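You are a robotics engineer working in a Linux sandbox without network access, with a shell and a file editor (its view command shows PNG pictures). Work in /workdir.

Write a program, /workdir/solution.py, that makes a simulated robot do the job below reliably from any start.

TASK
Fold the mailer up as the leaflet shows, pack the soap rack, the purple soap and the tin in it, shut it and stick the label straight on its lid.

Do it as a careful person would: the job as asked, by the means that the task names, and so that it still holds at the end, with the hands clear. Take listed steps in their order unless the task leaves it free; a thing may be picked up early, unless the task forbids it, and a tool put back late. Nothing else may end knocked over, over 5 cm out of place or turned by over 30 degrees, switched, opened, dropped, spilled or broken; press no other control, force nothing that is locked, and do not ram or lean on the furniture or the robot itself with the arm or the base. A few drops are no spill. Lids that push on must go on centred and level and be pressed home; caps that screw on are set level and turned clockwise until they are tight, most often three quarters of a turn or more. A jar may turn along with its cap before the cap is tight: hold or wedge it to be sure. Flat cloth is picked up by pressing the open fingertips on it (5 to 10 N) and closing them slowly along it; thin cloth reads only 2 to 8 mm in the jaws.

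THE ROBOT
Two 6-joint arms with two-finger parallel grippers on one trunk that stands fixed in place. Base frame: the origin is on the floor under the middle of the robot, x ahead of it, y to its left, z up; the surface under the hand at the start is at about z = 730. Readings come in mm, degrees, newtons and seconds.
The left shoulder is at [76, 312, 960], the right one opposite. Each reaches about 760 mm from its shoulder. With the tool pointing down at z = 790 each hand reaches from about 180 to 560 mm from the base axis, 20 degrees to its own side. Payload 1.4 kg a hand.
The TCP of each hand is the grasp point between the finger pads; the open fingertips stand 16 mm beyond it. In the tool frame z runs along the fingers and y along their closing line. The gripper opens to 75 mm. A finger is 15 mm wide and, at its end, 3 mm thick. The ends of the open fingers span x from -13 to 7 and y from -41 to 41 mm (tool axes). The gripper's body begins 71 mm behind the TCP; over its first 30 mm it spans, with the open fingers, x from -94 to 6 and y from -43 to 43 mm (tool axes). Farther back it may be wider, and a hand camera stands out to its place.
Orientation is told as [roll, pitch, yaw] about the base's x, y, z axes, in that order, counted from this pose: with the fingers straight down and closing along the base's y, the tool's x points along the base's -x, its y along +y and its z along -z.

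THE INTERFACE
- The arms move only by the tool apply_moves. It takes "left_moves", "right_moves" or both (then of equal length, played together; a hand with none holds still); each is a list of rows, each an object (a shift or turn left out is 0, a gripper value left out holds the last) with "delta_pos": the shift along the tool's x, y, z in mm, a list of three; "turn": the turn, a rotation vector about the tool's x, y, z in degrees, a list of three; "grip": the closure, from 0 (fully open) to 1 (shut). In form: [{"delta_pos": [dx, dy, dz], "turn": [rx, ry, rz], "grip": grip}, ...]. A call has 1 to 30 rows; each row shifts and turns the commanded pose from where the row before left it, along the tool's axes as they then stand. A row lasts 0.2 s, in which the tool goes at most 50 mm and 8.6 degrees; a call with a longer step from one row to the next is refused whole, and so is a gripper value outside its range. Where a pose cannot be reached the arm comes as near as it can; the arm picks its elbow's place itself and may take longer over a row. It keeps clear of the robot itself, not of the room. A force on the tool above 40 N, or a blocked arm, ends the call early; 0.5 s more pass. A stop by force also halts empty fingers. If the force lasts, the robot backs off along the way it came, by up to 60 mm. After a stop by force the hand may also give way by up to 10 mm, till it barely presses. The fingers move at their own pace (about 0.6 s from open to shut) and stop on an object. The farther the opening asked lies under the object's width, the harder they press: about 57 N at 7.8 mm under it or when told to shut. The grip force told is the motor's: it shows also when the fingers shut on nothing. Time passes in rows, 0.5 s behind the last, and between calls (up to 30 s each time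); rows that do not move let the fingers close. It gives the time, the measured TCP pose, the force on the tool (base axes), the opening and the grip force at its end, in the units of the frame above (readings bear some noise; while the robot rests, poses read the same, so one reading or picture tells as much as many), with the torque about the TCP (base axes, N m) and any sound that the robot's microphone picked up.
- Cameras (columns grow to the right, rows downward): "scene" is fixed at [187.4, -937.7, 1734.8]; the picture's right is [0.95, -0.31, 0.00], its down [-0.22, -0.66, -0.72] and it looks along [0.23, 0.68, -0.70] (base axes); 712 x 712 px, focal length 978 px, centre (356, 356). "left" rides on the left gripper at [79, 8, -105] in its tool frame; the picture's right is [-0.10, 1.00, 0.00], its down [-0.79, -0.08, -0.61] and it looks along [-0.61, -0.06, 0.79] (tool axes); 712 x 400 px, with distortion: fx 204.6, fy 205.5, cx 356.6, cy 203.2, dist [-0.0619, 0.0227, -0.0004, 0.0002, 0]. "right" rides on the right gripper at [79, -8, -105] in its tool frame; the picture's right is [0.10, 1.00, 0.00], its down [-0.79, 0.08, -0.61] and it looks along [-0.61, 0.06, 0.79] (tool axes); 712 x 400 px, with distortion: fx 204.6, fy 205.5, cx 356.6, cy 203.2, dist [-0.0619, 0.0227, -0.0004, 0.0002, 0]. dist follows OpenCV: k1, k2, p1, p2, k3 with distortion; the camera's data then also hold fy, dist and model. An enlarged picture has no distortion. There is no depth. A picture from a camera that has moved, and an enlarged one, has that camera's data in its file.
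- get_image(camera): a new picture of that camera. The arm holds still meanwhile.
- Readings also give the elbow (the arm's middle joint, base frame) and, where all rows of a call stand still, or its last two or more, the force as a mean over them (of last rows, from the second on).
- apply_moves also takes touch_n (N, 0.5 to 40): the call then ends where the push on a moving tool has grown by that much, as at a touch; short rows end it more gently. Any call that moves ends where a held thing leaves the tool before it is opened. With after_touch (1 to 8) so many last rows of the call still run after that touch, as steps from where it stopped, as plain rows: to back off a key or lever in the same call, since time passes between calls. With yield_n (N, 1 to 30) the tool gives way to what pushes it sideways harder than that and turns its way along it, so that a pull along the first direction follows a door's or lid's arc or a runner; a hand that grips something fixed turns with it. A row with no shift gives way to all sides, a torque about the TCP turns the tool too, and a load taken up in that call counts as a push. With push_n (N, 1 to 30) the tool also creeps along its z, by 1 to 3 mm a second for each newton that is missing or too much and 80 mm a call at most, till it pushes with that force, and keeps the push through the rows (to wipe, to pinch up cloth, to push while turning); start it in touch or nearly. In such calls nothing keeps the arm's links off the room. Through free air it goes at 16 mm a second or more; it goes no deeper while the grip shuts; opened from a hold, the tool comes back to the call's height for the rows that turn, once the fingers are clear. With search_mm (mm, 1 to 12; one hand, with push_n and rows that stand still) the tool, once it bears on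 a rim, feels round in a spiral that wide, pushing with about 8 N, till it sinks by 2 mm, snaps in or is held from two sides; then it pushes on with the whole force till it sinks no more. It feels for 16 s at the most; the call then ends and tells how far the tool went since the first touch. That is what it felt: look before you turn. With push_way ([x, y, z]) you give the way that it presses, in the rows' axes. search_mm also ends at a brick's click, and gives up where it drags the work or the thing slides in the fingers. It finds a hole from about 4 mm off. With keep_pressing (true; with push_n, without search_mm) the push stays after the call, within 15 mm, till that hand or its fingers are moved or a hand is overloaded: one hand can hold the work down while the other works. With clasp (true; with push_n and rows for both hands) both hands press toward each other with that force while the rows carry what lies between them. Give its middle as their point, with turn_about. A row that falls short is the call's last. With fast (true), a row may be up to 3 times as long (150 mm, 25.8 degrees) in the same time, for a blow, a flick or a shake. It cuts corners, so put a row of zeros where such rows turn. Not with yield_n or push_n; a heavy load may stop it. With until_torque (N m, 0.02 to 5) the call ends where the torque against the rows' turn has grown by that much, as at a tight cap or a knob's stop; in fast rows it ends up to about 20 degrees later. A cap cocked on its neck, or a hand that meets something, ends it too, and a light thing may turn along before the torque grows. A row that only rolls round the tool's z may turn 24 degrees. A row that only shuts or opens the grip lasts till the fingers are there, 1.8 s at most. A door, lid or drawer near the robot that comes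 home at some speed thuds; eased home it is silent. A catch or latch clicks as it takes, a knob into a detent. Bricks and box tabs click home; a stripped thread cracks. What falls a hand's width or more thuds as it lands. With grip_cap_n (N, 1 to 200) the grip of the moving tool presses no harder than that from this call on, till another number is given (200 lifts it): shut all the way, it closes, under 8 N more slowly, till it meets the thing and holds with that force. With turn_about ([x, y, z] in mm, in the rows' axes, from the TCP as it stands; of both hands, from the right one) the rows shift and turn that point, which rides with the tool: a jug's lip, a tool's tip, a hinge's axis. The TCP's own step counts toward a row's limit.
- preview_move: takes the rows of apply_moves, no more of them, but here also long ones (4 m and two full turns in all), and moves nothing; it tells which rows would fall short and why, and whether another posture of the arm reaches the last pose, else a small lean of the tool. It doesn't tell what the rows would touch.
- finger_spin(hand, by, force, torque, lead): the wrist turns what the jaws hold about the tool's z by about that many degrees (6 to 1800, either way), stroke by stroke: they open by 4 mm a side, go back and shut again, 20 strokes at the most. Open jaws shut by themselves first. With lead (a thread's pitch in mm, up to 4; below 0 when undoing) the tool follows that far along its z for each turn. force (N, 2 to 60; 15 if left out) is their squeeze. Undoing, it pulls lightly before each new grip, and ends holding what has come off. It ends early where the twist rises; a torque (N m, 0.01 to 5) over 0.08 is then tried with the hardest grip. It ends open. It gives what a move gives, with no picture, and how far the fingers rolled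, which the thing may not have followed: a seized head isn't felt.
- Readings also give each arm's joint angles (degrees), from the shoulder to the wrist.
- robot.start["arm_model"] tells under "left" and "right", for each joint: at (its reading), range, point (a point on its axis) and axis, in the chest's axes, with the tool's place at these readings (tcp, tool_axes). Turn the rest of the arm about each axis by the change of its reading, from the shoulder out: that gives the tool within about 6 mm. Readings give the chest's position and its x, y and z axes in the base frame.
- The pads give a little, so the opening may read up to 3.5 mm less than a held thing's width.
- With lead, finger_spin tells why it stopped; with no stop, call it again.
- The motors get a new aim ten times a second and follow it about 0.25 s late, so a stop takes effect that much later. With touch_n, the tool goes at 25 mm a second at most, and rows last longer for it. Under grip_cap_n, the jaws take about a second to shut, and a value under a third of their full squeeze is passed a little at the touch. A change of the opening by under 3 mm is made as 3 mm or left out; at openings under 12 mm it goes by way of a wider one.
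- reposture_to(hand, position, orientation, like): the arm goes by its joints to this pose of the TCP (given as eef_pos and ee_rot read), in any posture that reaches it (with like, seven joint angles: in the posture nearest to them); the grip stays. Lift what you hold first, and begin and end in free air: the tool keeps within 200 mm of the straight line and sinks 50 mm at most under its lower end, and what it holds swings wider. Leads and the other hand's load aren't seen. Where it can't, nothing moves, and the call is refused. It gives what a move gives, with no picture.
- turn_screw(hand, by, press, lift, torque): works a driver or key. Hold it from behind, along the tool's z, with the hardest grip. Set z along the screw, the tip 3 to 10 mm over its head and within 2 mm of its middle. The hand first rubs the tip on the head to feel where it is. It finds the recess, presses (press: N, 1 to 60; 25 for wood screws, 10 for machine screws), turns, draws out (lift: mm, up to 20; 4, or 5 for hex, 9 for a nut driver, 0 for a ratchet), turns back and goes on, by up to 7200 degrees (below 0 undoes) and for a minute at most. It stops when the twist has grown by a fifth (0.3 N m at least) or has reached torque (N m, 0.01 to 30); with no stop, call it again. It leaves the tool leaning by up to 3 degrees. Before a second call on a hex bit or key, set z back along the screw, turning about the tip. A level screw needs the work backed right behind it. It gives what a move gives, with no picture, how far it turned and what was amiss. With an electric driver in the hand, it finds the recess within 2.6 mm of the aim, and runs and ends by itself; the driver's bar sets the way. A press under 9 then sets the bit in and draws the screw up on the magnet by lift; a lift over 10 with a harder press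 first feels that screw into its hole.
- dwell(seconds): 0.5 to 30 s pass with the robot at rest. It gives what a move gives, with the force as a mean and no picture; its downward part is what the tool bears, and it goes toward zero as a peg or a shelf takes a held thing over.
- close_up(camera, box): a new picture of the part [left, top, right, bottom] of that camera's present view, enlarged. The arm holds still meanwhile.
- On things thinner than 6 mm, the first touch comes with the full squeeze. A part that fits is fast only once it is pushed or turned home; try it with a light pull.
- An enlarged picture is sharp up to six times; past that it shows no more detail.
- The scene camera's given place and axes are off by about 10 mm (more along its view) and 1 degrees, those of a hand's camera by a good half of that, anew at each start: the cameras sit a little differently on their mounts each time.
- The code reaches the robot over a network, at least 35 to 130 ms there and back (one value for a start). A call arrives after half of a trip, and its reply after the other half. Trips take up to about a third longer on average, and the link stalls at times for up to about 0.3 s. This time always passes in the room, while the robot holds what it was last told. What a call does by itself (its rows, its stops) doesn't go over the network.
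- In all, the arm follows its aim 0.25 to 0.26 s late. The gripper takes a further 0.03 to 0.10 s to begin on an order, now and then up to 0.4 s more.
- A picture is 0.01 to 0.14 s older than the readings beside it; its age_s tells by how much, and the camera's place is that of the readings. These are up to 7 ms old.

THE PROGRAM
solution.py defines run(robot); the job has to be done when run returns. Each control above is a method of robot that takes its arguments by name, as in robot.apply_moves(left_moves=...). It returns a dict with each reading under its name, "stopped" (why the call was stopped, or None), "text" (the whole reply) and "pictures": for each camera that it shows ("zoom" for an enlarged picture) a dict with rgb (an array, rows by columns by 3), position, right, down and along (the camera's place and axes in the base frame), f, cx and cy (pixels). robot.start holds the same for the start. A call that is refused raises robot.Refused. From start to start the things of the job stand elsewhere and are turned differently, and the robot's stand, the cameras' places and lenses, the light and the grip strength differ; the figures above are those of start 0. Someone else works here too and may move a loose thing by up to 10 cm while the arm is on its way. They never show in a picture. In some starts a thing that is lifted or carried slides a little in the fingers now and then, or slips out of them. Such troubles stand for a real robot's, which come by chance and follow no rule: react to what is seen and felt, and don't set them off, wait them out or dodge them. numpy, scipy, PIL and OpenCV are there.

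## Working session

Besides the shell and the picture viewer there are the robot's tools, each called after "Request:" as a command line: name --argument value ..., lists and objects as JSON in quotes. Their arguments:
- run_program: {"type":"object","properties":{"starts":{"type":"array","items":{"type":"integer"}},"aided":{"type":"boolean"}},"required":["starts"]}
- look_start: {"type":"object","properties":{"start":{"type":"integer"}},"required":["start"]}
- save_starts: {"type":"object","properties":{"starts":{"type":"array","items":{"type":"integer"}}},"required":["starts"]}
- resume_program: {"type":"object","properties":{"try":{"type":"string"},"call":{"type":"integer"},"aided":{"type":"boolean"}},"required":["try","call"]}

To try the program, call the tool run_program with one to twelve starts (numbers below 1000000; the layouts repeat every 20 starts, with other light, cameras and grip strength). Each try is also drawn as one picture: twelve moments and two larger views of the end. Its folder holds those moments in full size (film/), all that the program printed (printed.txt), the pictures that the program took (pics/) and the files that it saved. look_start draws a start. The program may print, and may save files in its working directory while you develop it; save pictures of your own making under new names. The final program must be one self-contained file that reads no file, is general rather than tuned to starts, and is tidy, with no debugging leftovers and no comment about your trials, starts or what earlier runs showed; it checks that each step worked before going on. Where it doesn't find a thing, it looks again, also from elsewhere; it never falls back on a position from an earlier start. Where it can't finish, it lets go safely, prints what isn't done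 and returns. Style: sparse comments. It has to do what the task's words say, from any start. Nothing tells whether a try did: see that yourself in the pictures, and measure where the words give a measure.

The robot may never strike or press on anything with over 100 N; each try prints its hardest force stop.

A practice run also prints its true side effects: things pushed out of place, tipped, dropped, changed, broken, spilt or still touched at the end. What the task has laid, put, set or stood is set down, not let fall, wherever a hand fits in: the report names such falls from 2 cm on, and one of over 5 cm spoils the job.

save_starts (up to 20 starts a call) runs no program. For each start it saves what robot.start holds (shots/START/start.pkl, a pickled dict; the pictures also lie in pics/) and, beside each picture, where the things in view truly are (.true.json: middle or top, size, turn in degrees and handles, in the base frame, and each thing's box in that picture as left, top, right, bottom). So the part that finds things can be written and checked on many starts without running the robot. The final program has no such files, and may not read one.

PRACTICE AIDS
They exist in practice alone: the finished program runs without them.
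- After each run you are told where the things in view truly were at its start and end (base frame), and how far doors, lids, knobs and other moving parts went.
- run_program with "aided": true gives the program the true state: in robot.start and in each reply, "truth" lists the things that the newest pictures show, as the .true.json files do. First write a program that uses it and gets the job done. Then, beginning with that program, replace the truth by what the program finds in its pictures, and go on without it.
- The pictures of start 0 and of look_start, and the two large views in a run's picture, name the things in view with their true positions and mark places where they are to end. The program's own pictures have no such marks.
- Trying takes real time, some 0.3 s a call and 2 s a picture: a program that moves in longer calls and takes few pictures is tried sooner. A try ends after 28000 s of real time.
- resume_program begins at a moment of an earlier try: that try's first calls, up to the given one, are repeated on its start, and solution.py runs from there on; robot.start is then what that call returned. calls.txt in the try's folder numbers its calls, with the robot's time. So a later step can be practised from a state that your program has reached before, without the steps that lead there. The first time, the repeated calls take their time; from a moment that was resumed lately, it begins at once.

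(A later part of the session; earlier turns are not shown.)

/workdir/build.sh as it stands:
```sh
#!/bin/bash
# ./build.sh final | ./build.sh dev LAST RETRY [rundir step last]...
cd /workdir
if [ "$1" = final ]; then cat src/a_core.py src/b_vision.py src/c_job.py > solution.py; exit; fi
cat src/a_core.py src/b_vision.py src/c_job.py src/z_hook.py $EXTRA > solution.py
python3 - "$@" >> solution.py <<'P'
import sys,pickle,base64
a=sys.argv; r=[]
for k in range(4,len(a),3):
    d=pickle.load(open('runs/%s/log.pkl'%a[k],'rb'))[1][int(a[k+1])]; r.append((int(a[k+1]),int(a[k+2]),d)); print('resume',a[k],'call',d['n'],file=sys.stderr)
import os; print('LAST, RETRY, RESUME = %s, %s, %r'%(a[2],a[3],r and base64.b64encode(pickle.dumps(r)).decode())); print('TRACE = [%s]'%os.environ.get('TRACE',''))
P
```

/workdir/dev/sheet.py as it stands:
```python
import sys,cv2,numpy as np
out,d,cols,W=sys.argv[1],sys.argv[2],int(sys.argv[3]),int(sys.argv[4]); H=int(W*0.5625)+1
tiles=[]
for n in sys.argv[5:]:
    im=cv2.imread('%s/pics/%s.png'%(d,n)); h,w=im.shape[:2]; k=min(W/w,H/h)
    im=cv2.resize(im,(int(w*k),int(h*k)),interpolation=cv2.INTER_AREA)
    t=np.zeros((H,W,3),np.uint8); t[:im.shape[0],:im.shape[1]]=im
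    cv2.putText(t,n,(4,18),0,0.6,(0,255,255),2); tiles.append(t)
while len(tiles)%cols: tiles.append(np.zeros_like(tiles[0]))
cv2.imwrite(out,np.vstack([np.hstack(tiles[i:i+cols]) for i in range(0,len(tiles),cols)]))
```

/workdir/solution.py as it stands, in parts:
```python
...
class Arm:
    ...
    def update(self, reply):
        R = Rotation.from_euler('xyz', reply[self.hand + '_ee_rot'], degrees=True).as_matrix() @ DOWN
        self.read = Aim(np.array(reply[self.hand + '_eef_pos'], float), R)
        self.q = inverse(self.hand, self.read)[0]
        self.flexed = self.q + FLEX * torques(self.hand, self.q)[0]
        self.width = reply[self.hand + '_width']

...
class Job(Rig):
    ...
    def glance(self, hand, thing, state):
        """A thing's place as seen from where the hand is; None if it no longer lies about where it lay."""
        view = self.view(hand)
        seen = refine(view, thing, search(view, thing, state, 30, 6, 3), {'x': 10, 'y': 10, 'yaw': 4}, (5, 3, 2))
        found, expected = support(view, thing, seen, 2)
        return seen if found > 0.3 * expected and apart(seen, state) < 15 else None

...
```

Request:
resume_program --try "086_start250008" --call 378 --aided true

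```text
start 250008: the program ran to its end; ended at 610 s after 2 calls; force stops 0; side effects: sp rack is still touched; picture: runs/088_start250008/film.png
truly, at the start (base frame, mm): mailer middle [418.0, -85.0, 731.0], turned -84.0 degrees; soap rack middle [563.0, 266.0, 750.0], turned -88.0 degrees; mailer inside top [422.0, -85.0, 733.0], turned -84.0 degrees; purple soap middle [394.0, 252.0, 750.0], turned -81.0 degrees; tin middle [479.0, 259.0, 750.0], turned -95.0 degrees; label middle [437.0, -385.0, 806.0], turned -100.0 degrees; mailer left inner wall middle [397.0, 106.0, 731.0], turned to -0.0 degrees (shut 90.0, open 0.0); mailer left wall top middle [401.0, 70.0, 731.0], turned to -0.0 degrees (shut 90.0, open 0.0); order board middle [479.0, 259.0, 736.0], turned -85.0 degrees; mailer left outer wall middle [405.0, 32.0, 731.0], turned to -0.0 degrees (shut 90.0, open 0.0); mailer front wall middle [339.0, -94.0, 731.0], turned to -0.0 degrees (shut 90.0, open 0.0); mailer left front ear middle [329.0, 5.0, 731.0], turned to -0.0 degrees (shut 90.0, open 0.0); mailer right front ear middle [351.0, -193.0, 731.0], turned to -0.0 degrees (shut 90.0, open 0.0); mailer left back ear middle [485.0, 22.0, 731.0], turned to 0.0 degrees (shut 90.0, open 0.0); mailer right outer wall middle [431.0, -203.0, 731.0], turned to -0.0 degrees (shut 90.0, open 0.0); mailer right wall top middle [435.0, -240.0, 731.0], turned to -0.0 degrees (shut 90.0, open 0.0)
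truly, at the end (base frame, mm): mailer middle [396.0, 38.0, 731.0], turned -105.0 degrees; soap rack middle [561.0, 267.0, 767.0], turned -88.0 degrees; mailer inside top [400.0, 37.0, 733.0], turned -105.0 degrees; purple soap middle [394.0, 252.0, 750.0], turned -81.0 degrees; tin middle [479.0, 259.0, 750.0], turned -95.0 degrees; label middle [437.0, -385.0, 806.0], turned -100.0 degrees; order board middle [479.0, 259.0, 736.0], turned -85.0 degrees; mailer left back ear middle [442.0, 108.0, 764.0], turned to 89.4 degrees (shut 90.0, open 0.0); mailer left outer wall middle [418.0, 118.0, 766.0], turned to 89.6 degrees (shut 90.0, open 0.0); mailer left inner wall middle [416.0, 111.0, 766.0], turned to 85.1 degrees (shut 90.0, open 0.0); mailer left wall top middle [417.0, 115.0, 800.0], turned to 94.3 degrees (shut 90.0, open 0.0); mailer left lid wing middle [466.0, 93.0, 849.0], turned to 90.1 degrees (shut 90.0, open 0.0); mailer back wall middle [440.0, 25.0, 766.0], turned to 89.6 degrees (shut 90.0, open 0.0); mailer lid middle [466.0, 18.0, 835.0], turned to -37.5 degrees (shut 90.0, open 0.0); label feeder middle [473.0, -392.0, 767.0], turned -100.0 degrees; mailer front wall middle [352.0, 50.0, 766.0], turned to 89.6 degrees (shut 90.0, open 0.0)
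truly, parts that move: mailer left inner wall turns from 90 (shut) to 0 (open) degrees: -0 at the start, -0 to 85.1 on the way, 85.1 at the end; mailer left wall top turns from 90 (shut) to 0 (open) degrees: -0 at the start, -0 to 94.3 on the way, 94.3 at the end; mailer left outer wall turns from 90 (shut) to 0 (open) degrees: -0 at the start, -0 to 89.6 on the way, 89.6 at the end; mailer front wall turns from 90 (shut) to 0 (open) degrees: -0 at the start, -0 to 89.6 on the way, 89.6 at the end; mailer left front ear turns from 90 (shut) to 0 (open) degrees: -0 at the start, -0 to -0 on the way, -0 at the end; mailer right front ear turns from 90 (shut) to 0 (open) degrees: -0 at the start, -0 to -0 on the way, -0 at the end; mailer left back ear turns from 90 (shut) to 0 (open) degrees: 0 at the start, 0 to 89.4 on the way, 89.4 at the end; mailer right outer wall turns from 90 (shut) to 0 (open) degrees: -0 at the start, -0 to -0 on the way, -0 at the end
clock 609.5
left_eef_pos [551.1, 267.5, 761.3]
left_ee_rot [-0.6, -27.8, -88.7]
left_width 42.7
left_gripper_force 0.0
left_ft_force [-8.0, -1.2, 2.1]
stopped None
{'name': 'mailer', 'centre': [396.0, 38.0, 731.0], 'size': [166.0, 91.0, 3.0], 'yaw': -105.0, 'tilt': 0}
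{'name': 'soap rack', 'centre': [563.0, 267.0, 767.0], 'size': [76.0, 50.0, 16.0], 'yaw': -88.0, 'tilt': 91}
{'name': 'mailer left lid wing', 'centre': [466.0, 93.0, 849.0], 'now': 90.1}
{'name': 'mailer back wall', 'centre': [440.0, 25.0, 766.0], 'now': 89.6}
{'name': 'mailer lid', 'centre': [466.0, 18.0, 835.0], 'now': -37.5}
```

```bash
cd /workdir && ./build.sh final && md5sum solution.py
for s in 102 117 115; do echo == $s; grep -E "^4\." runs/085_start$s/trace.txt | cut -c1-175 | sed -n '12,44p' | awk 'NR%2==0'; done; for s in 102 117; do echo == $s; grep -E "^9\." runs/085_start$s/trace.txt | cut -c1-150 | head -7; done
```

```text
7740ab691c61aa136243ec49a4bfab4b  solution.py
== 102
4.76 bend_wa:955 342,-75,11 t21 BW44 FW138 LW4 L4 RFE-5 l@[101 87 229] e[6 2 -9] w2.1 f[2 0 -11] r@[20 -63 121] e[0 3 9] w2.5 f[-8 -2 6]
4.78 bend_wa:955 341,-72,11 t22 BW49 FW138 L-3 RFE-6 l@[96 86 234] e[1 1 -5] w2.1 f[2 0 -10] r@[20 -61 118] e[-1 5 5] w2.6 f[-3 -2 4]
4.81 bend_wa:955 363,-74,15 t26 BW31 FW118 L5 l@[127 104 240] e[-3 -4 21] w2.1 f[-3 0 3] r@[29 -67 145] e[-1 -1 -7] w2.4 f[4 1 0]
4.83 bend_wa:955 348,-86,13 t5 BW60 FW97 LW6 L11 l@[98 87 235] e[10 2 9] w2.1 f[6 0 0] r@[8 -76 170] e[-9 -6 -6] w2.4 f[5 0 -2]
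4.85 bend_wa:955 339,-81,11 t48 FW53 LW7 L-9 l@[52 76 198] e[4 4 -5] w2.1 f[5 3 2] r@[21 -67 193] e[-8 -1 3] w2.5 f[-10 -2 -1]
4.87 bend_wa:955 345,-81,10 t44 FW58 LW8 L-14 l@[52 75 200] e[5 3 -3] w2.1 f[3 5 -4] r@[25 -67 191] e[-5 -1 1] w2.5 f[1 -4 2]
4.90 bend_wa:955 380,-82,14 t5 BW119 L-48 l@[79 77 220] e[-2 -4 5] w2.2 f[-2 4 1] r@[42 -73 169] e[12 0 -3] w2.5 f[-3 -2 3]
4.92 bend_wa:955 379,-75,22 t5 BW92 LW-12 L-48 l@[102 93 223] e[-5 -2 2] w2.1 f[0 0 -4] r@[44 -76 152] e[7 3 2] w2.4 f[4 0 -2]
4.94 bend_wa:955 372,-78,22 t3 BW86 LW-11 L-39 l@[103 94 219] e[-4 -1 -2] w2.1 f[-1 -1 -4] r@[37 -78 151] e[1 0 0] w2.4 f[2 0 -1]
4.96 bend_wa:963 372,-91,22 t31 BW69 FW55 L-24 l@[67 203 250] e[1 1 -1] w0.0 f[4 -1 -3]
4.98 set_dow:971 417,-71,0 t9 BW69 FW77 L-24 r@[-39 -40 62] e[7 -3 0] w2.4 f[1 -1 2]
4.100 set_dow:972 404,-62,1 t2 BW69 L-24 r@[-50 -35 45] e[-3 2 3] w2.4 f[-2 0 17]
== 117
4.77 bend_wa:955 337,-84,9 t20 BW44 FW138 LW4 L5 RFE-6 l@[103 96 225] e[2 2 -13] w2.2 f[2 -1 -10] r@[15 -51 121] e[-7 4 8] w2.6 f[-2 1 6]
4.79 bend_wa:955 344,-81,9 t23 BW49 FW139 L-5 RFE-7 l@[100 95 233] e[-1 1 -5] w2.2 f[-3 0 -7] r@[21 -50 118] e[-2 5 5] w2.9 f[-1 3 9]
4.82 bend_wa:955 372,-85,14 t28 BW31 FW119 L4 l@[134 111 241] e[-2 -5 22] w2.1 f[-2 -3 3] r@[36 -57 145] e[3 -2 -8] w2.6 f[4 4 -1]
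4.84 bend_wa:955 350,-92,11 t4 BW61 FW97 LW6 L12 l@[104 95 238] e[10 1 13] w2.1 f[6 -2 0] r@[8 -62 172] e[-11 -3 -5] w2.6 f[4 0 -2]
4.86 bend_wa:955 344,-87,8 t48 FW53 LW8 L-7 l@[58 87 200] e[6 4 -3] w2.1 f[5 2 3] r@[24 -54 195] e[-8 1 5] w2.6 f[-10 0 -1]
4.88 bend_wa:955 349,-88,8 t43 FW59 LW8 L-14 l@[59 85 203] e[6 2 0] w2.1 f[1 5 -1] r@[26 -55 191] e[-5 0 1] w2.6 f[-4 -2 5]
4.91 bend_wa:955 380,-90,12 t11 BW119 FW82 L-41 l@[89 87 217] e[1 -3 2] w2.2 f[-1 2 1] r@[41 -61 170] e[9 1 -1] w2.6 f[-3 2 3]
4.93 bend_wa:955 382,-87,20 t7 BW88 FW92 LW-10 L-44 l@[108 101 222] e[-5 -2 2] w2.1 f[3 -4 2] r@[43 -66 150] e[6 2 -1] w2.6 f[0 4 -1]
4.95 bend_wa:955 376,-89,20 t5 BW83 LW-10 L-36 l@[112 102 219] e[-1 -1 0] w2.1 f[1 -3 -3] r@[38 -69 150] e[1 0 -1] w2.6 f[0 4 -1]
4.97 bend_wa:963 381,-112,19 t31 BW70 FW56 L-20 l@[76 211 247] e[1 -1 -3] w0.0 f[5 0 -3]
4.99 set_dow:971 424,-86,-3 t7 BW70 FW79 L-20 r@[-36 -42 61] e[10 -5 -1] w2.6 f[1 -2 2]
4.101 set_dow:972 410,-74,-1 t3 BW70 L-20 r@[-49 -34 49] e[-1 2 7] w2.6 f[0 -3 18]
== 115
4.77 bend_wa:955 326,-92,10 t22 BW41 FW139 L4 RFE-8 l@[93 90 229] e[3 3 -13] w2.2 f[4 -4 -10] r@[5 -54 117] e[-3 4 5] w2.7 f[0 4 8]
4.79 bend_wa:955 327,-91,11 t24 BW45 FW140 L-3 RFE-10 l@[88 88 235] e[-1 1 -7] w2.2 f[1 -5 -11] r@[6 -54 116] e[-2 4 3] w3.0 f[-4 6 9]
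4.82 bend_wa:955 353,-94,15 t29 BW28 FW121 L5 l@[120 104 246] e[-5 -6 24] w1.9 f[-3 -4 2] r@[20 -60 145] e[2 -3 -7] w2.4 f[4 4 -1]
4.84 bend_wa:955 333,-102,12 t8 BW53 FW101 LW5 L15 l@[92 90 245] e[10 2 15] w2.2 f[8 -3 0] r@[-6 -66 172] e[-11 -4 -5] w2.4 f[4 1 -3]
4.86 bend_wa:955 329,-94,8 t49 FW53 LW7 L-7 l@[47 79 205] e[6 4 -2] w2.2 f[8 -4 -2] r@[10 -54 196] e[-7 4 6] w2.7 f[-11 3 -2]
4.88 bend_wa:955 332,-95,8 t46 BW137 FW57 LW7 L-12 l@[45 78 206] e[5 2 -1] w2.2 f[9 -4 -3] r@[12 -56 192] e[-5 2 2] w2.7 f[0 3 2]
4.91 bend_wa:955 363,-97,13 t10 BW113 FW83 L-36 l@[79 82 224] e[3 -3 5] w2.2 f[0 -1 0] r@[26 -64 171] e[8 0 -1] w2.7 f[-5 3 2]
4.93 bend_wa:955 365,-97,20 t7 BW82 FW93 LW-9 L-39 l@[102 97 226] e[-1 -1 2] w2.2 f[-1 -4 2] r@[28 -70 150] e[4 1 0] w2.4 f[-11 6 0]
4.95 bend_wa:955 362,-99,21 t6 BW78 FW93 LW-9 L-34 l@[102 98 223] e[0 0 0] w2.2 f[0 -3 0] r@[26 -72 149] e[3 -1 -2] w2.4 f[-3 5 3]
4.97 bend_wa:963 386,-121,16 t28 BW70 FW56 L-16 l@[64 205 256] e[-2 -1 0] w0.0 f[5 -2 -3]
4.99 set_dow:971 406,-95,-3 t7 BW70 FW80 L-16 r@[-37 -41 61] e[9 -4 -1] w2.4 f[0 -1 3]
4.101 set_dow:972 392,-86,-2 t0 BW70 L-16 r@[-49 -37 46] e[-2 0 3] w2.4 f[-1 0 16]
== 102
9.216 lock_ba:1123 382,-77,15 t0 BW62 LI85 LT94 LW22 l@[128 164 126] e[-2 3 -6] w49.8 f[-4 -1 2]
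9.217 lock_ba:1124 382,-77,15 t0 BW62 LT94 LW22 L-24 l@[105 94 87] e[-2 2 -1] w49.8 f[-1 2 3]
9.218 lock_ba:1125 382,-77,15 t0 BW62 LT94 L-25 l@[107 93 87] e[-1 1 0] w2.1 f[7 2 1]
9.219 lock_ba:1127 381,-77,16 t1 LI85 LT94 L-11 l@[71 94 108] e[9 2 2] w2.1 f[6 1 0]
9.220 lock_ba:1129 382,-77,16 t0 l@[57 93 108] e[-1 1 1] w2.1 f[4 4 0] r@[-47 -47 44] e[-2 0 0] w2.4 f[-7 -2 14]
9.221 lock_ba:1129 382,-77,16 t0 l@[54 93 108] e[-3 1 1] w2.1 f[1 5 3] r@[-46 -48 46] e[-1 -1 1] w2.4 f[-6 -2 6]
9.222 lock_ba:1131 384,-78,14 t0 l@[64 91 106] e[0 -1 0] w2.1 f[-7 3 3] r@[-48 -46 44] e[-2 1 0] w2.4 f[2 -1 12]
== 117
9.190 lock_ba:1123 388,-86,13 t0 BW62 l@[127 162 136] e[2 1 -1] w49.8 f[1 0 3]
9.191 lock_ba:1124 388,-86,13 t0 BW62 L-20 l@[104 93 92] e[-1 1 1] w49.8 f[0 2 3]
9.192 lock_ba:1125 388,-86,13 t0 BW62 L-20 l@[105 92 90] e[0 0 0] w2.1 f[-1 2 4]
9.193 lock_ba:1127 387,-86,14 t0 FW88 L-7 l@[68 93 112] e[9 1 5] w2.1 f[7 1 0]
9.194 lock_ba:1129 388,-86,14 t0 l@[54 93 114] e[-1 0 6] w2.1 f[4 3 0] r@[-50 -45 49] e[0 -1 2] w2.6 f[-3 -1 5]
9.195 lock_ba:1129 388,-86,14 t0 l@[51 92 113] e[-4 0 5] w2.1 f[3 4 5] r@[-49 -45 49] e[1 -1 1] w2.6 f[-8 0 5]
9.196 lock_ba:1131 389,-87,13 t0 LT88 l@[60 91 111] e[-2 -1 4] w2.1 f[-8 3 4] r@[-51 -43 48] e[-1 0 1] w2.6 f[0 0 11]
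```

```bash
cd /workdir && cat > dev/probe.py <<'P'
import numpy as np
def run(robot):
    s = robot.start
    for k in ('clock', 'left_eef_pos', 'left_ee_rot', 'left_width', 'left_gripper_force', 'left_ft_force', 'left_joint angles', 'stopped'):
        print(k, s.get(k))
    seen = {}
    for cam in ('left', 'scene', 'right'):
        seen.update({t['name']: t for t in robot.get_image(camera=cam).get('truth', [])})
    for n in ('mailer', 'mailer left lid wing', 'mailer lid', 'mailer back wall'):
        print({k: v for k, v in seen.get(n, {}).items() if k in ('name', 'centre', 'yaw', 'tilt', 'now')})
P
cp dev/probe.py solution.py
```

```text
(no output)
```

Request:
resume_program --try "086_start610012" --call 222 --aided true

```text
start 610012: the program ran to its end; ended at 370 s after 3 calls; force stops 0; side effects: sp box front is still touched; picture: runs/089_start610012/film.png
truly, at the start (base frame, mm): mailer middle [468.0, -43.0, 731.0], turned -87.0 degrees; soap rack middle [541.0, 250.0, 750.0], turned -94.0 degrees; mailer inside top [472.0, -43.0, 733.0], turned -87.0 degrees; purple soap middle [371.0, 252.0, 750.0], turned -87.0 degrees; tin middle [456.0, 251.0, 750.0], turned -101.0 degrees; label middle [453.0, -390.0, 806.0], turned -90.0 degrees; mailer right front ear middle [395.0, -147.0, 731.0], turned to -0.0 degrees (shut 90.0, open 0.0); mailer front wall middle [388.0, -47.0, 731.0], turned to -0.0 degrees (shut 90.0, open 0.0); mailer right outer wall middle [475.0, -161.0, 731.0], turned to -0.0 degrees (shut 90.0, open 0.0); mailer left front ear middle [384.0, 52.0, 731.0], turned to -0.0 degrees (shut 90.0, open 0.0); mailer right wall top middle [477.0, -198.0, 731.0], turned to -0.0 degrees (shut 90.0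, open 0.0); mailer right inner wall middle [479.0, -235.0, 731.0], turned to -0.0 degrees (shut 90.0, open 0.0); mailer left outer wall middle [461.0, 75.0, 731.0], turned to -0.0 degrees (shut 90.0, open 0.0); mailer right back ear middle [552.0, -138.0, 731.0], turned to 0.0 degrees (shut 90.0, open 0.0); mailer back wall middle [548.0, -38.0, 731.0], turned to -0.0 degrees (shut 90.0, open 0.0); mailer left wall top middle [459.0, 113.0, 731.0], turned to 0.0 degrees (shut 90.0, open 0.0)
truly, at the end (base frame, mm): mailer middle [375.0, -80.0, 732.0], turned -76.0 degrees; soap rack middle [541.0, 250.0, 750.0], turned -94.0 degrees; mailer inside top [379.0, -79.0, 733.0], turned -76.0 degrees; purple soap middle [371.0, 252.0, 750.0], turned -87.0 degrees; tin middle [456.0, 251.0, 750.0], turned -101.0 degrees; label middle [453.0, -390.0, 806.0], turned -90.0 degrees; mailer left lid wing middle [470.0, 41.0, 805.0], turned to -30.1 degrees (shut 90.0, open 0.0); mailer front wall middle [331.0, -91.0, 766.0], turned to 88.8 degrees (shut 90.0, open 0.0); mailer right front ear middle [355.0, -188.0, 764.0], turned to -1.0 degrees (shut 90.0, open 0.0); mailer left back ear middle [399.0, 9.0, 770.0], turned to 89.2 degrees (shut 90.0, open 0.0); mailer right outer wall middle [404.0, -194.0, 732.0], turned to 0.6 degrees (shut 90.0, open 0.0); mailer lid middle [488.0, -52.0, 817.0], turned to -26.4 degrees (shut 90.0, open 0.0); mailer left wall top middle [356.0, -2.0, 800.0], turned to 94.8 degrees (shut 90.0, open 0.0); mailer back wall middle [436.0, -65.0, 762.0], turned to 60.7 degrees (shut 90.0, open 0.0); mailer right back ear middle [460.0, -161.0, 760.0], turned to -1.2 degrees (shut 90.0, open 0.0); mailer right wall top middle [414.0, -231.0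, 732.0], turned to 1.2 degrees (shut 90.0, open 0.0)
truly, parts that move: mailer right front ear turns from 90 (shut) to 0 (open) degrees: -0 at the start, -10.1 to 0.5 on the way, -1 at the end; mailer front wall turns from 90 (shut) to 0 (open) degrees: -0 at the start, -4.8 to 140.5 on the way, 88.8 at the end; mailer right outer wall turns from 90 (shut) to 0 (open) degrees: -0 at the start, -2.1 to 3 on the way, 0.6 at the end; mailer left front ear turns from 90 (shut) to 0 (open) degrees: -0 at the start, -1.2 to 149.4 on the way, 89.4 at the end; mailer right wall top turns from 90 (shut) to 0 (open) degrees: -0 at the start, -0 to 3.3 on the way, 1.2 at the end; mailer right inner wall turns from 90 (shut) to 0 (open) degrees: -0 at the start, -0 to 0.8 on the way, 0.7 at the end; mailer left outer wall turns from 90 (shut) to 0 (open) degrees: -0 at the start, -1.9 to 90.4 on the way, 89.6 at the end; mailer right back ear turns from 90 (shut) to 0 (open) degrees: 0 at the start, -2.4 to 0 on the way, -1.2 at the end
clock 369.6
left_eef_pos [460.8, 54.4, 825.2]
left_ee_rot [-72.2, -31.7, -13.0]
left_width 0.0
left_gripper_force 41.6
left_ft_force [5.8, 0.7, -2.7]
left_joint angles [11.9, 52.6, 0.0, 91.7, 7.2, 17.2, -3.4]
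stopped None
{'name': 'mailer', 'centre': [375.0, -80.0, 732.0], 'yaw': -76.0, 'tilt': 0}
{'name': 'mailer left lid wing', 'centre': [470.0, 41.0, 805.0], 'now': -30.1}
{'name': 'mailer lid', 'centre': [488.0, -52.0, 817.0], 'now': -26.4}
{'name': 'mailer back wall', 'centre': [436.0, -65.0, 762.0], 'now': 60.7}
```

```bash
cd /workdir && ./build.sh final; ls runs/089_start610012/pics | tail -8; cat src/b_vision.py
```

```text
261_left.json
261_left.png
262_scene.json
262_scene.png
263_right.json
263_right.png

# ---------------------------------------------------------------- seeing

class Thing:
    """A shape made of panels. Its tint weighs log red, green and blue so that it stands out from the ground by 1."""

    def __init__(self, panels, tint, spacing):
        self.panels, self.tint, self.spacing = panels, np.array(tint, float), spacing
        rows = []
        for index, panel in enumerate(panels.values()):
            a = np.array(panel.shape, float)
            b = np.roll(a, -1, 0)
            sense = np.sign((a[:, 0] * b[:, 1] - a[:, 1] * b[:, 0]).sum())
            for p, d in zip(a, b - a):
                n = round(np.linalg.norm(d) / spacing)
                rows += [(index, *(p + d * (k + 0.5) / n), panel.thick / 2, *sense * d / np.linalg.norm(d), 0)
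                         for k in range(n)]
        rows = np.array(rows)
        self.index, self.rim, self.along = rows[:, 0].astype(int), rows[:, 1:4], rows[:, 4:]


def block(length, width, thick, tint):
    shape = [(x * length / 2, y * width / 2) for x, y in ((1, 1), (-1, 1), (-1, -1), (1, -1))]
    return Thing({'base': Panel('', (), (), shape, thick)}, tint, 3)


def disc(diameter, thick, tint):
    shape = [rot(0, 0, a)[:2, 0] * diameter / 2 for a in range(0, 360, 9)]
    return Thing({'base': Panel('', (), (), shape, thick)}, tint, 3)


CARD = Thing(MAILER, (2.5, 0, -2.5), 5)


class View:
    """A picture from a hand's camera."""

    def __init__(self, arm, picture):
        u, _, v = np.linalg.svd(np.array([picture[key] for key in ('right', 'down', 'along')]).T)
        self.hand, self.joints = arm.hand, arm.flexed
        self.mount = (picture['position'] - arm.read.p) @ arm.read.R, arm.read.R.T @ u @ v
        self.p, self.R = self.pose(arm.errors)
        self.focal = np.array([picture['f'], picture.get('fy', picture['f'])])
        self.centre = np.array([picture['cx'], picture['cy']]) - 0.5
        self.dist = picture.get('dist', np.zeros(5))
        self.log = np.log(cv2.GaussianBlur(picture['rgb'].astype('f4'), (0, 0), 0.8) + 8)

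    def pose(self, errors):
        tcp = forward(self.hand, self.joints + errors[:6])
        return tcp.p + tcp.R @ (self.mount[0] + errors[6:9]), tcp.R @ rot(*errors[9:]) @ self.mount[1]

    def pixels(self, points):
        d = (points - self.p) @ self.R
        xy = d[..., :2] / np.maximum(d[..., 2:], 1)
        k1, k2, p1, p2, k3 = self.dist
        r = (xy ** 2).sum(-1, keepdims=True)
        xy = xy * (1 + r * (k1 + r * (k2 + r * k3)) + 2 * (xy @ [p2, p1])[..., None]) + r * [p2, p1]
        return self.centre + self.focal * xy

    def sample(self, points, tint):
        uv = self.pixels(points)
        return map_coordinates(self.log @ np.float32(tint), [uv[..., 1], uv[..., 0]], order=1, cval=np.nan)


def stacked(thing, state, index):
    R, p = zip(*frames(state, thing.panels).values())
    return np.array(R)[index], np.array(p)[index]


def turned(R, vectors):
    return np.einsum('nij,nj->ni', R, vectors)


def unit(vectors):
    return vectors / np.linalg.norm(vectors, axis=-1, keepdims=True)


class Outline:
    """The points of a thing's contour that a view should show."""

    def __init__(self, view, thing, state):
        self.view, self.thing = view, thing
        R, p = stacked(thing, state, thing.index)
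        along = turned(R, thing.along)
        ray = p + turned(R, thing.rim * [1, 1, 0]) - view.p
        across = np.cross(along, unit(ray))
        length = np.linalg.norm(across, axis=1)
        out = unit(across) * np.sign((across * np.cross(along, R[:, :, 2])).sum(1))[:, None]
        local = thing.rim.copy()
        local[:, 2] *= np.sign((out * R[:, :, 2]).sum(1))
        points = p + turned(R, local)
        ray = points + 3 * out - view.p
        first = np.full(len(ray), np.inf)
        for (Rk, pk), panel in zip(frames(state, thing.panels).values(), thing.panels.values()):
            o, d = (view.p - pk) @ Rk, ray @ Rk
            t = -o[2] / d[:, 2]
            hit = inside(o[:2] + t[:, None] * d[:, :2], panel.shape) & (t > 0)
            first[hit] = np.minimum(first, t)[hit]
        uv = view.pixels(points)
        keep = ((first - 1) * np.linalg.norm(ray, axis=1) > 9) & (length > 0.2)
        keep &= ((uv > 4) & (uv < np.array(view.log.shape[1::-1]) - 5)).all(1)
        self.index, self.local, self.points = thing.index[keep], local[keep], points[keep]
        self.along, self.out, self.length, self.free = along[keep], out[keep], length[keep], np.isinf(first)[keep]

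    def edges(self, reach):
        """Offset and strength of the likeliest edge near each point: of colour, or of shade over the thing itself."""
        pixel = np.linalg.norm(self.points - self.view.p, axis=1) / self.view.focal[0]
        n = int(2 * reach / np.median(pixel)) + 6
        offsets = np.arange(-n, n + 1) / 2 * pixel[:, None]
        points = self.points[:, None] + offsets[..., None] * self.out[:, None]
        colour, shade = (self.view.sample(points, tint) for tint in (self.thing.tint, (1.2, 1.2, 1.2)))
        colour, shade = colour[:, :-6] - colour[:, 6:], np.abs(shade[:, :-6] - shade[:, 6:])
        step = np.nan_to_num(np.where(self.free[:, None], colour, shade))
        peaks = np.minimum(step[:, 1:-1], 1) * (step[:, 1:-1] >= np.maximum(step[:, :-2], step[:, 2:]))
        best = np.argmax(peaks * (1 - 0.5 * np.abs(np.arange(4 - n, n - 3)) / n), axis=1)
        rows = np.arange(len(best))
        return offsets[rows, best + 4], peaks[rows, best]


def support(view, thing, state, reach=1.0):
    """How much of the expected contour the picture shows, and how much is expected (mm)."""
    outline = Outline(view, thing, state)
    if not len(outline.points):
        return 0.0, 1.0
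    found = np.clip(outline.edges(reach)[1] * 2, 0, 1)
    return thing.spacing * found @ outline.length, thing.spacing * outline.length.sum()


def candidates(view, thing, state, span, turn, step, count):
    """The best distinct places on a grid round the given one."""
    outline = Outline(view, thing, state)
    centre = placing(state)[1]
    pairs = np.array([outline.points + s * step * outline.out - centre for s in (-1, 1)])[:, outline.free][:, ::2]
    if not pairs.size:
        return [state]
    grid = np.arange(-span, span + 1, step)
    places = centre + [(x, y, 0) for x in grid for y in grid]
    angles = np.linspace(-turn, turn, 1 + int(2 * np.radians(turn) * np.abs(pairs[..., :2]).max() / step / 1.5))
    scores = np.zeros((len(angles), len(places)))
    for score, angle in zip(scores, angles):
        inner, outer = view.sample((pairs @ rot(0, 0, angle).T)[:, None] + places[:, None], thing.tint)
        score += np.clip(np.nan_to_num(inner - outer), -1, 1).sum(1)
    found = []
    for _ in range(count):
        i, j = np.unravel_index(scores.argmax(), scores.shape)
        found.append({**state, 'x': places[j, 0], 'y': places[j, 1], 'yaw': state['yaw'] + angles[i]})
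        scores[:, np.linalg.norm(places - places[j], axis=1) < 30] = -np.inf
    return found


def search(view, thing, state, span, turn, step):
    return candidates(view, thing, state, span, turn, step, 1)[0]


def scan(view, thing, state, key, span):
    """The best angle of one crease."""
    def merit(change):
        found, expected = support(view, thing, {**state, key: state.get(key, 0) + change}, 2)
        return found - 0.4 * expected - 10 * (change / span) ** 2

    return {**state, key: state.get(key, 0) + max(np.arange(-span, span + 1, 3), key=merit)}


def refine(view, thing, state, spread, reaches=(8, 5, 3, 2, 1.5)):
    """Fits the keys of `spread`, which tells how far each may be off, to the picture's edges."""
    keys, sigma = list(spread), np.array(list(spread.values()), float)
    x = x0 = np.array([state.get(key, 0) for key in keys], float)
    for reach in reaches:
        outline = Outline(view, thing, {**state, **dict(zip(keys, x))})
        if len(outline.points) < 8:
            break
        offset, strength = outline.edges(reach)
        normals = unit(np.cross(outline.along, outline.points + offset[:, None] * outline.out - view.p))
        weight = np.clip(2 * strength - 0.3, 0, 1) * np.sqrt(outline.length)

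        def misses(values):
            R, p = stacked(thing, {**state, **dict(zip(keys, values))}, outline.index)
            return ((p + turned(R, outline.local) - view.p) * normals).sum(1)

        for _ in range(3):
            r = misses(x)
            w = weight / np.hypot(1, 3 * r / reach)
            J = np.array([misses(x + 0.01 * e) - r for e in np.eye(len(x))]).T * 100 * w[:, None]
            x = x - np.linalg.solve(J.T @ J + np.diag(9 / sigma ** 2), J.T @ (w * r) + 9 * (x - x0) / sigma ** 2)
    return {**state, **dict(zip(keys, x))}


def quality(view, thing, state):
    found, expected = support(view, thing, state)
    return found / expected


def lid_ajar(view, state):
    """The lid's angle, if the flap's crease shows where a shut lid would be an even face."""
    angles = np.arange(46, 88)
    lids = [frames({**state, 'lid': angle})['lid'] for angle in angles]
    points = np.array([[on(lid, 203, y, -1.4) for y in np.r_[-60:-19:4, 20:61:4]] for lid in lids])
    shade = view.sample(points, (1 / 3,) * 3)
    steps = np.abs(np.median(np.nan_to_num(shade[2:] - shade[:-2]), axis=1))
    return angles[steps.argmax() + 1] if steps.max() > 0.15 else None


def calibrate(sightings, blank):
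    """Each arm's errors and the blank's place, from views and the blank's pose as each one shows it."""
    seen = []
    for view, state in sightings:
        R, p = placing(state)
        seen.append((view, (view.p - p) @ R, R.T @ view.R))
    sigma = np.tile([1.6] * 6 + [4] * 3 + [0.4] * 3, 2)

    def unpack(x):
        return dict(zip(SIDE, x[:24].reshape(2, 12))), {**blank, **dict(zip(('x', 'y', 'yaw'), x[24:]))}

    def misses(x):
        errors, state = unpack(x)
        R, p = placing(state)
        out = [x[:24] / sigma]
        for view, where, axes in seen:
            pc, Rc = view.pose(errors[view.hand])
            out += [(pc - p - R @ where) / 1.2, rotvec(Rc @ (R @ axes).T) / 0.25]
        return np.concatenate(out)

    fit = least_squares(misses, np.r_[np.zeros(24), blank['x'], blank['y'], blank['yaw']], loss='soft_l1', f_scale=2.5)
    return *unpack(fit.x), np.sqrt(np.mean(fit.fun[24:] ** 2))


def table_edge(view, beyond):
    """Place and heading of the table's near edge, from the line where its wooden trim meets the top."""
    y = np.arange(-300, 200, 5.0)

    def contrast(line):
        points = np.c_[line[0] - y * np.tan(np.radians(line[1])), y, np.full(len(y), TABLE)]
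        inner, outer = (view.sample(points + [dx, 0, 0], CARD.tint) for dx in (-2, 2))
        return np.clip(np.nan_to_num(inner - outer), -2, 2).mean()

    x, heading = max(((x, a) for x in np.arange(beyond - 250, beyond) for a in np.arange(-6, 6.1, 0.5)), key=contrast)
    return x - TRIM, heading
```

```bash
cd /workdir && python3 - <<'P'
import cv2,numpy as np
d='runs/089_start610012/pics/'
a=cv2.imread(d+'261_left.png'); b=cv2.imread(d+'263_right.png'); c=cv2.imread(d+'262_scene.png')
c=cv2.resize(c[220:445,200:600],(712,400),interpolation=cv2.INTER_CUBIC)
e=cv2.resize(cv2.imread('runs/086_start610012/pics/255_zoom.png'),(712,400))
cv2.imwrite('dev/f3.png',np.vstack([np.hstack([a,b]),np.hstack([c,e])]))
P
for d in runs/08[05]_start*; do echo -n "$d "; grep -E "^9\." $d/trace.txt | sed -n '2p' | cut -c1-130; done; cat runs/086_start610012/pics/255_zoom.json | head -c 600
```

```text
runs/080_start10 9.187 lock_ba:1104 386,-79,16 t0 BW60 LT94 L-29 l@[109 94 84] e[-2 1 1] w50.4 f[6 2 -4]
runs/080_start24 9.193 lock_ba:1104 391,-80,16 t1 BW60 LT95 L-28 l@[108 93 84] e[-2 1 0] w50.0 f[7 1 -4]
runs/080_start25 9.192 lock_ba:1104 383,-79,16 t0 BW61 LT93 L-22 l@[109 94 88] e[0 2 2] w50.3 f[7 2 -3]
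runs/080_start26 9.193 lock_ba:1104 379,-87,13 t0 BW64 L-20 l@[105 92 93] e[1 0 3] w49.6 f[7 2 -3]
runs/080_start28 9.191 withdra:1408 380,-87,13 t0 BW61 LI85 LT95 l@[-39 88 269] e[2 -1 2] w16.1 f[-3 8 -5]
runs/080_start31 9.189 lock_ba:1104 387,-73,16 t0 BW61 LT95 L-23 l@[109 91 86] e[0 -1 0] w49.8 f[7 1 -3]
runs/080_start34 9.188 lock_ba:1104 386,-74,16 t0 BW62 LT95 L-23 l@[107 93 89] e[-1 0 2] w50.5 f[8 2 -3]
runs/080_start36 9.194 lock_ba:1104 384,-77,17 t0 BW61 LT95 L-21 l@[107 92 89] e[-1 0 2] w50.4 f[6 2 -3]
runs/080_start37 9.187 lock_ba:1104 383,-86,14 t0 BW61 LT95 L-21 l@[108 94 88] e[0 2 1] w49.8 f[7 1 -4]
runs/080_start38 9.187 lock_ba:1104 371,-88,13 t0 BW58 LT95 L-15 l@[109 92 88] e[-1 0 1] w50.4 f[8 1 -4]
runs/080_start39 9.188 lock_ba:1104 377,-77,15 t0 BW60 LT93 L-19 l@[108 93 89] e[0 1 2] w50.2 f[8 1 -4]
runs/080_start9 9.191 lock_ba:1104 375,-79,16 t1 BW61 L-16 l@[104 95 90] e[-3 3 1] w50.0 f[0 1 4]
runs/085_start102 9.217 lock_ba:1124 382,-77,15 t0 BW62 LT94 LW22 L-24 l@[105 94 87] e[-2 2 -1] w49.8 f[-1 2 3]
runs/085_start115 9.190 lock_ba:1124 373,-87,13 t0 BW61 LT95 L-16 l@[103 91 93] e[-2 -1 2] w49.7 f[1 2 3]
runs/085_start117 9.191 lock_ba:1124 388,-86,13 t0 BW62 L-20 l@[104 93 92] e[-1 1 1] w49.8 f[0 2 3]
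{"position": [217.2, -17.3, 1040.2], "right": [-0.184, 0.9817, 0.0476], "down": [0.5228, 0.0567, 0.8506], "along": [0.8323, 0.1814, -0.5237], "f": 287.8, "cx": 517.0, "cy": 296.7, "age_s": 0.033}
```

View /workdir/dev/f3.png

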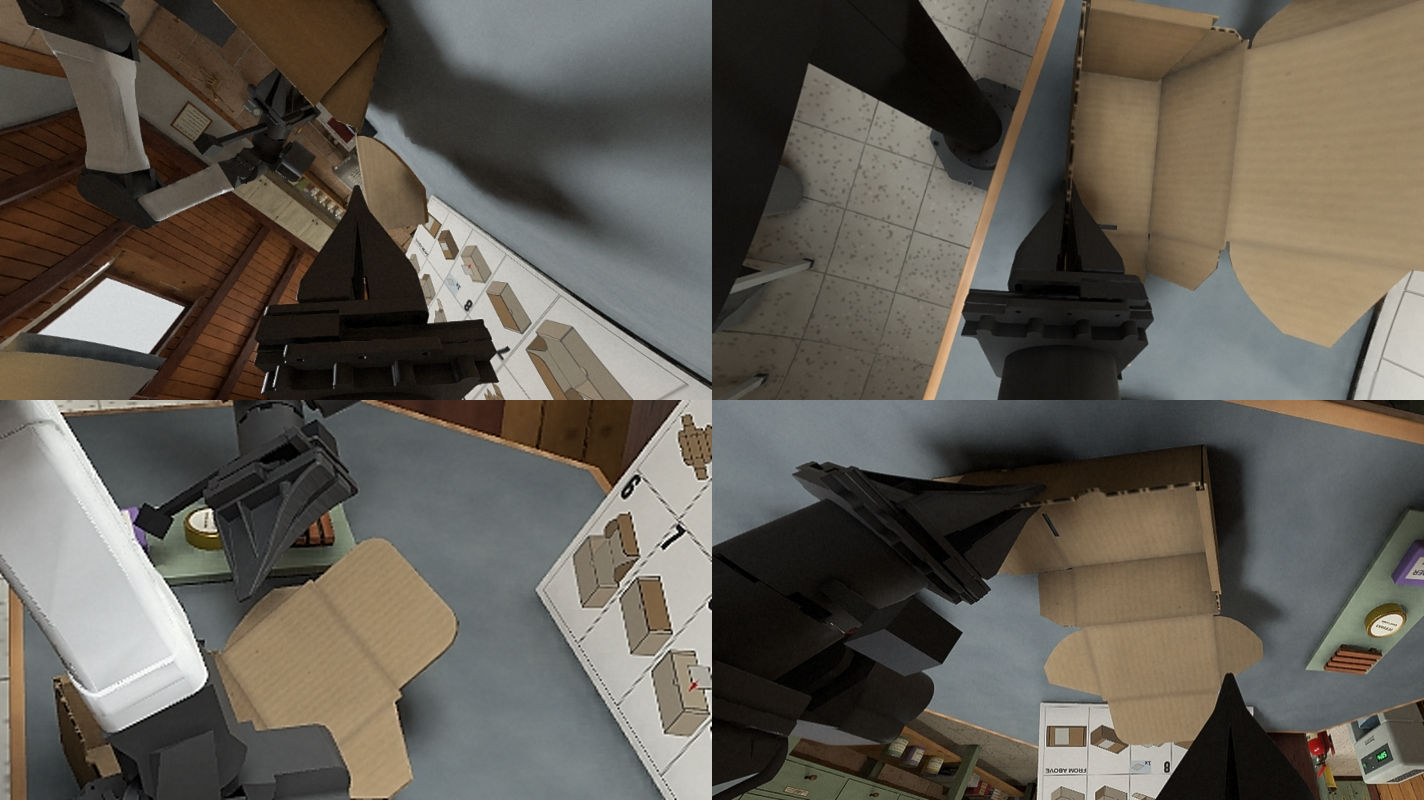

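```bash
cd /workdir; python3 dev/sheet.py dev/f2.png runs/086_start610012 2 600 128_zoom 151_zoom 177_zoom 184_zoom; sed -n '96,176p' runs/086_start610012/calls.txt | awk '{printf "%s:%s:%s ",$1,$2,substr($4,1,3)}'; echo; grep -E "^[5-8]\." runs/085_start102/trace.txt | awk '{lw="";for(i=1;i<=NF;i++) if($i~/^LW/) lw=$i; if(lw!=p) print; p=lw}' | cut -c1-140 | head -20
```

```text
96:174.9:app 97:176.3:app 98:178.6:app 99:181.1:app 100:182.1:app 101:182.9:app 102:185.2:app 103:188.9:app 104:189.0:clo 105:192.3:app 106:194.0:app 107:194.8:app 108:195.8:app 109:196.8:app 110:197.6:app 111:198.5:app 112:199.4:app 113:200.2:app 114:201.1:app 115:201.9:app 116:202.8:app 117:203.6:app 118:204.4:app 119:205.3:app 120:206.2:app 121:209.8:dwe 122:213.5:app 123:216.8:app 124:216.9:clo 125:220.5:app 126:222.2:app 127:223.0:app 128:223.9:app 129:225.0:app 130:225.8:app 131:226.8:app 132:227.8:app 133:228.6:app 134:229.4:app 135:230.3:app 136:231.2:app 137:232.1:app 138:232.9:app 139:233.9:app 140:234.8:app 141:235.7:app 142:236.6:app 143:237.6:app 144:238.7:app 145:242.3:dwe 146:245.9:app 147:249.2:app 148:249.3:clo 149:251.2:app 150:252.8:app 151:253.9:app 152:257.1:app 153:260.6:app 154:260.8:clo 155:264.3:app 156:265.9:app 157:267.0:app 158:268.0:app 159:268.9:app 160:269.7:app 161:270.6:app 162:271.5:app 163:272.3:app 164:273.2:app 165:274.0:app 166:274.8:app 167:275.7:app 168:276.5:app 169:280.1:dwe 170:283.8:app 171:287.1:app 172:287.2:clo 173:290.7:app 174:293.0:app 175:295.3:app 176:297.7:app 
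6.139 sweep:1012 407,-66,-1 t1 LBE8 LFE83 LW4 l@[43 82 27] e[19 12 2] w0.0 f[-5 11 2]
6.140 sweep:1012 408,-68,-1 t1 LBE7 LFE83 LW5 l@[45 82 27] e[19 14 2] w0.0 f[-6 12 2]
6.141 sweep:1012 409,-69,-2 t0 LBE6 LFE83 LW6 l@[49 82 28] e[21 17 3] w0.0 f[-5 13 2]
6.142 sweep:1012 407,-69,-1 t0 BW94 LFE83 LW44 L-27 l@[56 59 43] e[28 -5 17] w0.0 f[-5 6 3]
6.144 sweep:1024 403,-65,2 t0 LFE83 LW23 l@[19 151 71] e[-4 1 -1] w0.0 f[3 -1 -3]
6.145 look:802 403,-65,2 t0 BW76 LFE83 L-24 l@[-30 92 228] e[0 2 3] w0.0 f[1 1 -3]
6.153 ear:1040 403,-65,2 t0 BW76 LW23 l@[78 167 81] e[-2 3 -4] w0.0 f[-3 0 2]
6.160 sweep:1012 403,-65,2 t4 LBE24 LFE83 LW22 l@[35 108 19] e[5 5 -3] w0.0 f[8 2 -4]
6.171 look:802 403,-65,2 t0 BW62 LBE83 LFE83 l@[-30 90 228] e[0 0 3] w0.0 f[4 -3 -2]
7.179 roll:1069 408,-65,1 t0 FW87 LBE83 LFE83 LO47 LW22 l@[-1 133 54] e[-1 0 0] w0.0 f[0 2 2]
7.192 roll:1078 408,-65,1 t0 BW62 FW87 LI51 LT100 l@[4 66 23] e[3 2 0] w44.1 f[-3 4 2]
7.199 roll:1086 407,-64,1 t1 BW62 FW88 LI94 LT85 LW22 l@[5 75 24] e[5 -4 2] w20.2 f[1 -1 -3]
7.207 look:802 407,-64,1 t0 BW62 FW87 LI85 LT94 l@[-29 90 229] e[1 0 4] w0.0 f[0 1 -3]
```

View /workdir/dev/f2.png

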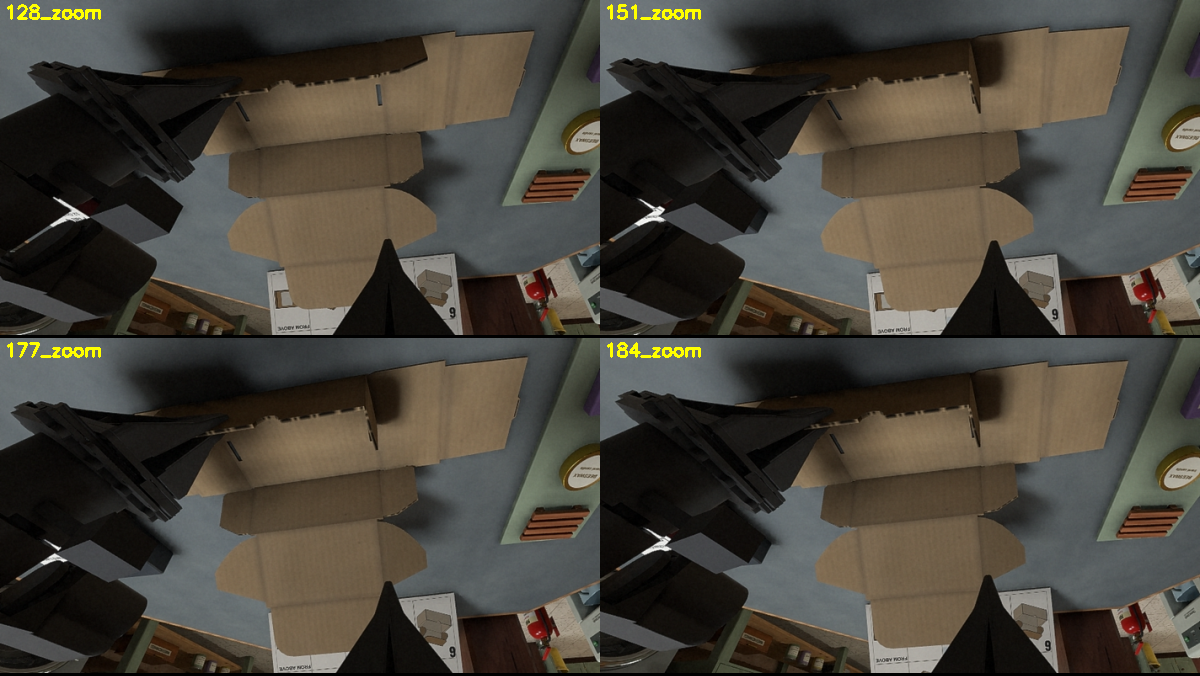

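```bash
cd /workdir; grep -E "^6\." runs/085_start102/trace.txt | cut -d' ' -f1,3- | sed 's/LFE83 //; s/w0.0 //' | cut -c1-100 | awk 'NR<=18 || (NR>=27 && NR<=38)'; for d in runs/07[67]_start* runs/08[05]_start*; do [ -f $d/trace.txt ] && echo -n "${d:5} $(grep -E '^6\.' $d/trace.txt | grep -c sweep)/$(grep -E '^13\.' $d/trace.txt | grep -c sweep); "; done; echo; python3 - <<'P'
import glob
for d in sorted(glob.glob('runs/08[236]_start*')):
    L=[l.split() for l in open(d+'/calls.txt')]
    dw=[int(l[0]) for l in L if l[3]=='dwell']
    print(d[14:],len(dw),end='; ')
P
```

```text
6.125 403,-62,2 t0 BW69 FW88 l@[81 168 80] e[-1 5 -2] f[-2 0 2]
6.126 403,-62,2 t0 FW87 l@[81 105 13] e[-1 2 0] f[-7 2 3]
6.127 403,-62,2 t0 BW69 FW87 l@[84 104 14] e[2 0 1] f[-8 3 4]
6.128 403,-62,2 t0 FW87 l@[77 105 9] e[-5 1 -3] f[0 0 1]
6.129 403,-62,2 t1 l@[61 107 17] e[-1 0 2] f[8 0 -2]
6.130 403,-61,3 t3 LBE9 l@[45 107 22] e[4 -1 2] f[7 0 -4]
6.131 402,-61,3 t3 LBE13 l@[41 107 22] e[7 2 1] f[7 1 -3]
6.132 402,-61,3 t3 LBE15 l@[39 106 23] e[7 2 1] f[7 2 -3]
6.133 402,-61,3 t4 LBE16 l@[38 103 25] e[8 1 3] f[7 2 -4]
6.134 402,-61,3 t5 FW93 LBE16 l@[37 99 27] e[9 -1 5] f[7 3 -4]
6.135 401,-61,3 t6 BW99 FW93 LBE12 l@[36 93 29] e[12 -2 6] f[8 2 -2]
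6.136 401,-61,3 t5 BW104 FW93 LBE7 l@[35 85 33] e[14 -3 10] f[7 0 -2]
6.137 403,-62,2 t2 BW109 LBE8 l@[38 82 29] e[15 10 4] f[7 6 -2]
6.138 405,-64,1 t2 LBE8 l@[42 82 27] e[17 13 2] f[-4 10 3]
6.139 407,-66,-1 t1 LBE8 LW4 l@[43 82 27] e[19 12 2] f[-5 11 2]
6.140 408,-68,-1 t1 LBE7 LW5 l@[45 82 27] e[19 14 2] f[-6 12 2]
6.141 409,-69,-2 t0 LBE6 LW6 l@[49 82 28] e[21 17 3] f[-5 13 2]
6.142 407,-69,-1 t0 BW94 LW44 L-27 l@[56 59 43] e[28 -5 17] f[-5 6 3]
6.154 403,-65,2 t0 BW76 LW23 l@[81 105 16] e[1 2 1] f[-7 2 4]
6.155 403,-65,2 t0 BW76 LW23 l@[82 105 14] e[2 2 -1] f[7 0 -3]
6.156 403,-65,2 t0 BW76 LW23 l@[82 103 19] e[1 -1 4] f[2 0 -3]
6.157 403,-65,2 t0 LBE6 LW23 l@[52 110 12] e[-8 3 -4] f[6 1 -4]
6.158 403,-65,2 t4 LBE15 LW23 l@[40 110 19] e[0 2 -1] f[6 0 -3]
6.159 403,-65,2 t4 LBE20 LW23 l@[36 109 19] e[3 5 -2] f[6 0 -4]
6.160 403,-65,2 t4 LBE24 LW22 l@[35 108 19] e[5 5 -3] f[8 2 -4]
6.161 403,-65,2 t3 LBE37 LW22 l@[29 104 19] e[1 3 -3] f[7 1 -4]
6.162 403,-65,2 t3 LBE54 LW22 l@[23 99 20] e[-1 3 -3] f[7 1 -4]
6.163 403,-65,2 t0 BW84 LBE72 LW22 l@[18 92 20] e[-3 2 -3] f[6 0 -3]
6.164 403,-65,2 t0 BW76 LW22 l@[16 83 21] e[-4 1 -3] f[6 0 -5]
6.165 403,-65,2 t0 BW73 LBE103 LW22 l@[17 76 21] e[-4 2 -4] f[2 1 -3]
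077_start10 13/15; 077_start12 13/14; 077_start13 13/15; 077_start15 12/14; 077_start2 13/15; 077_start3 13/14; 077_start7 13/14; 077_start9 13/15; 080_start10 13/16; 080_start24 13/14; 080_start25 13/14; 080_start26 13/15; 080_start28 12/0; 080_start31 13/14; 080_start34 12/15; 080_start36 12/14; 080_start37 13/14; 080_start38 13/13; 080_start39 13/15; 080_start9 13/14; 085_start102 28/14; 085_start115 13/14; 085_start117 12/15; 
100 11; 101 14; 102 11; 103 12; 104 11; 105 11; 106 11; 107 11; 108 11; 109 11; 110 11; 111 11; 112 11; 113 12; 114 12; 115 11; 116 11; 117 11; 118 12; 119 12; 123402 11; 20014 11; 250008 9; 31007 11; 44410 11; 5003 11; 610012 5; 7018 11; 777719 11; 90015 12; 
```

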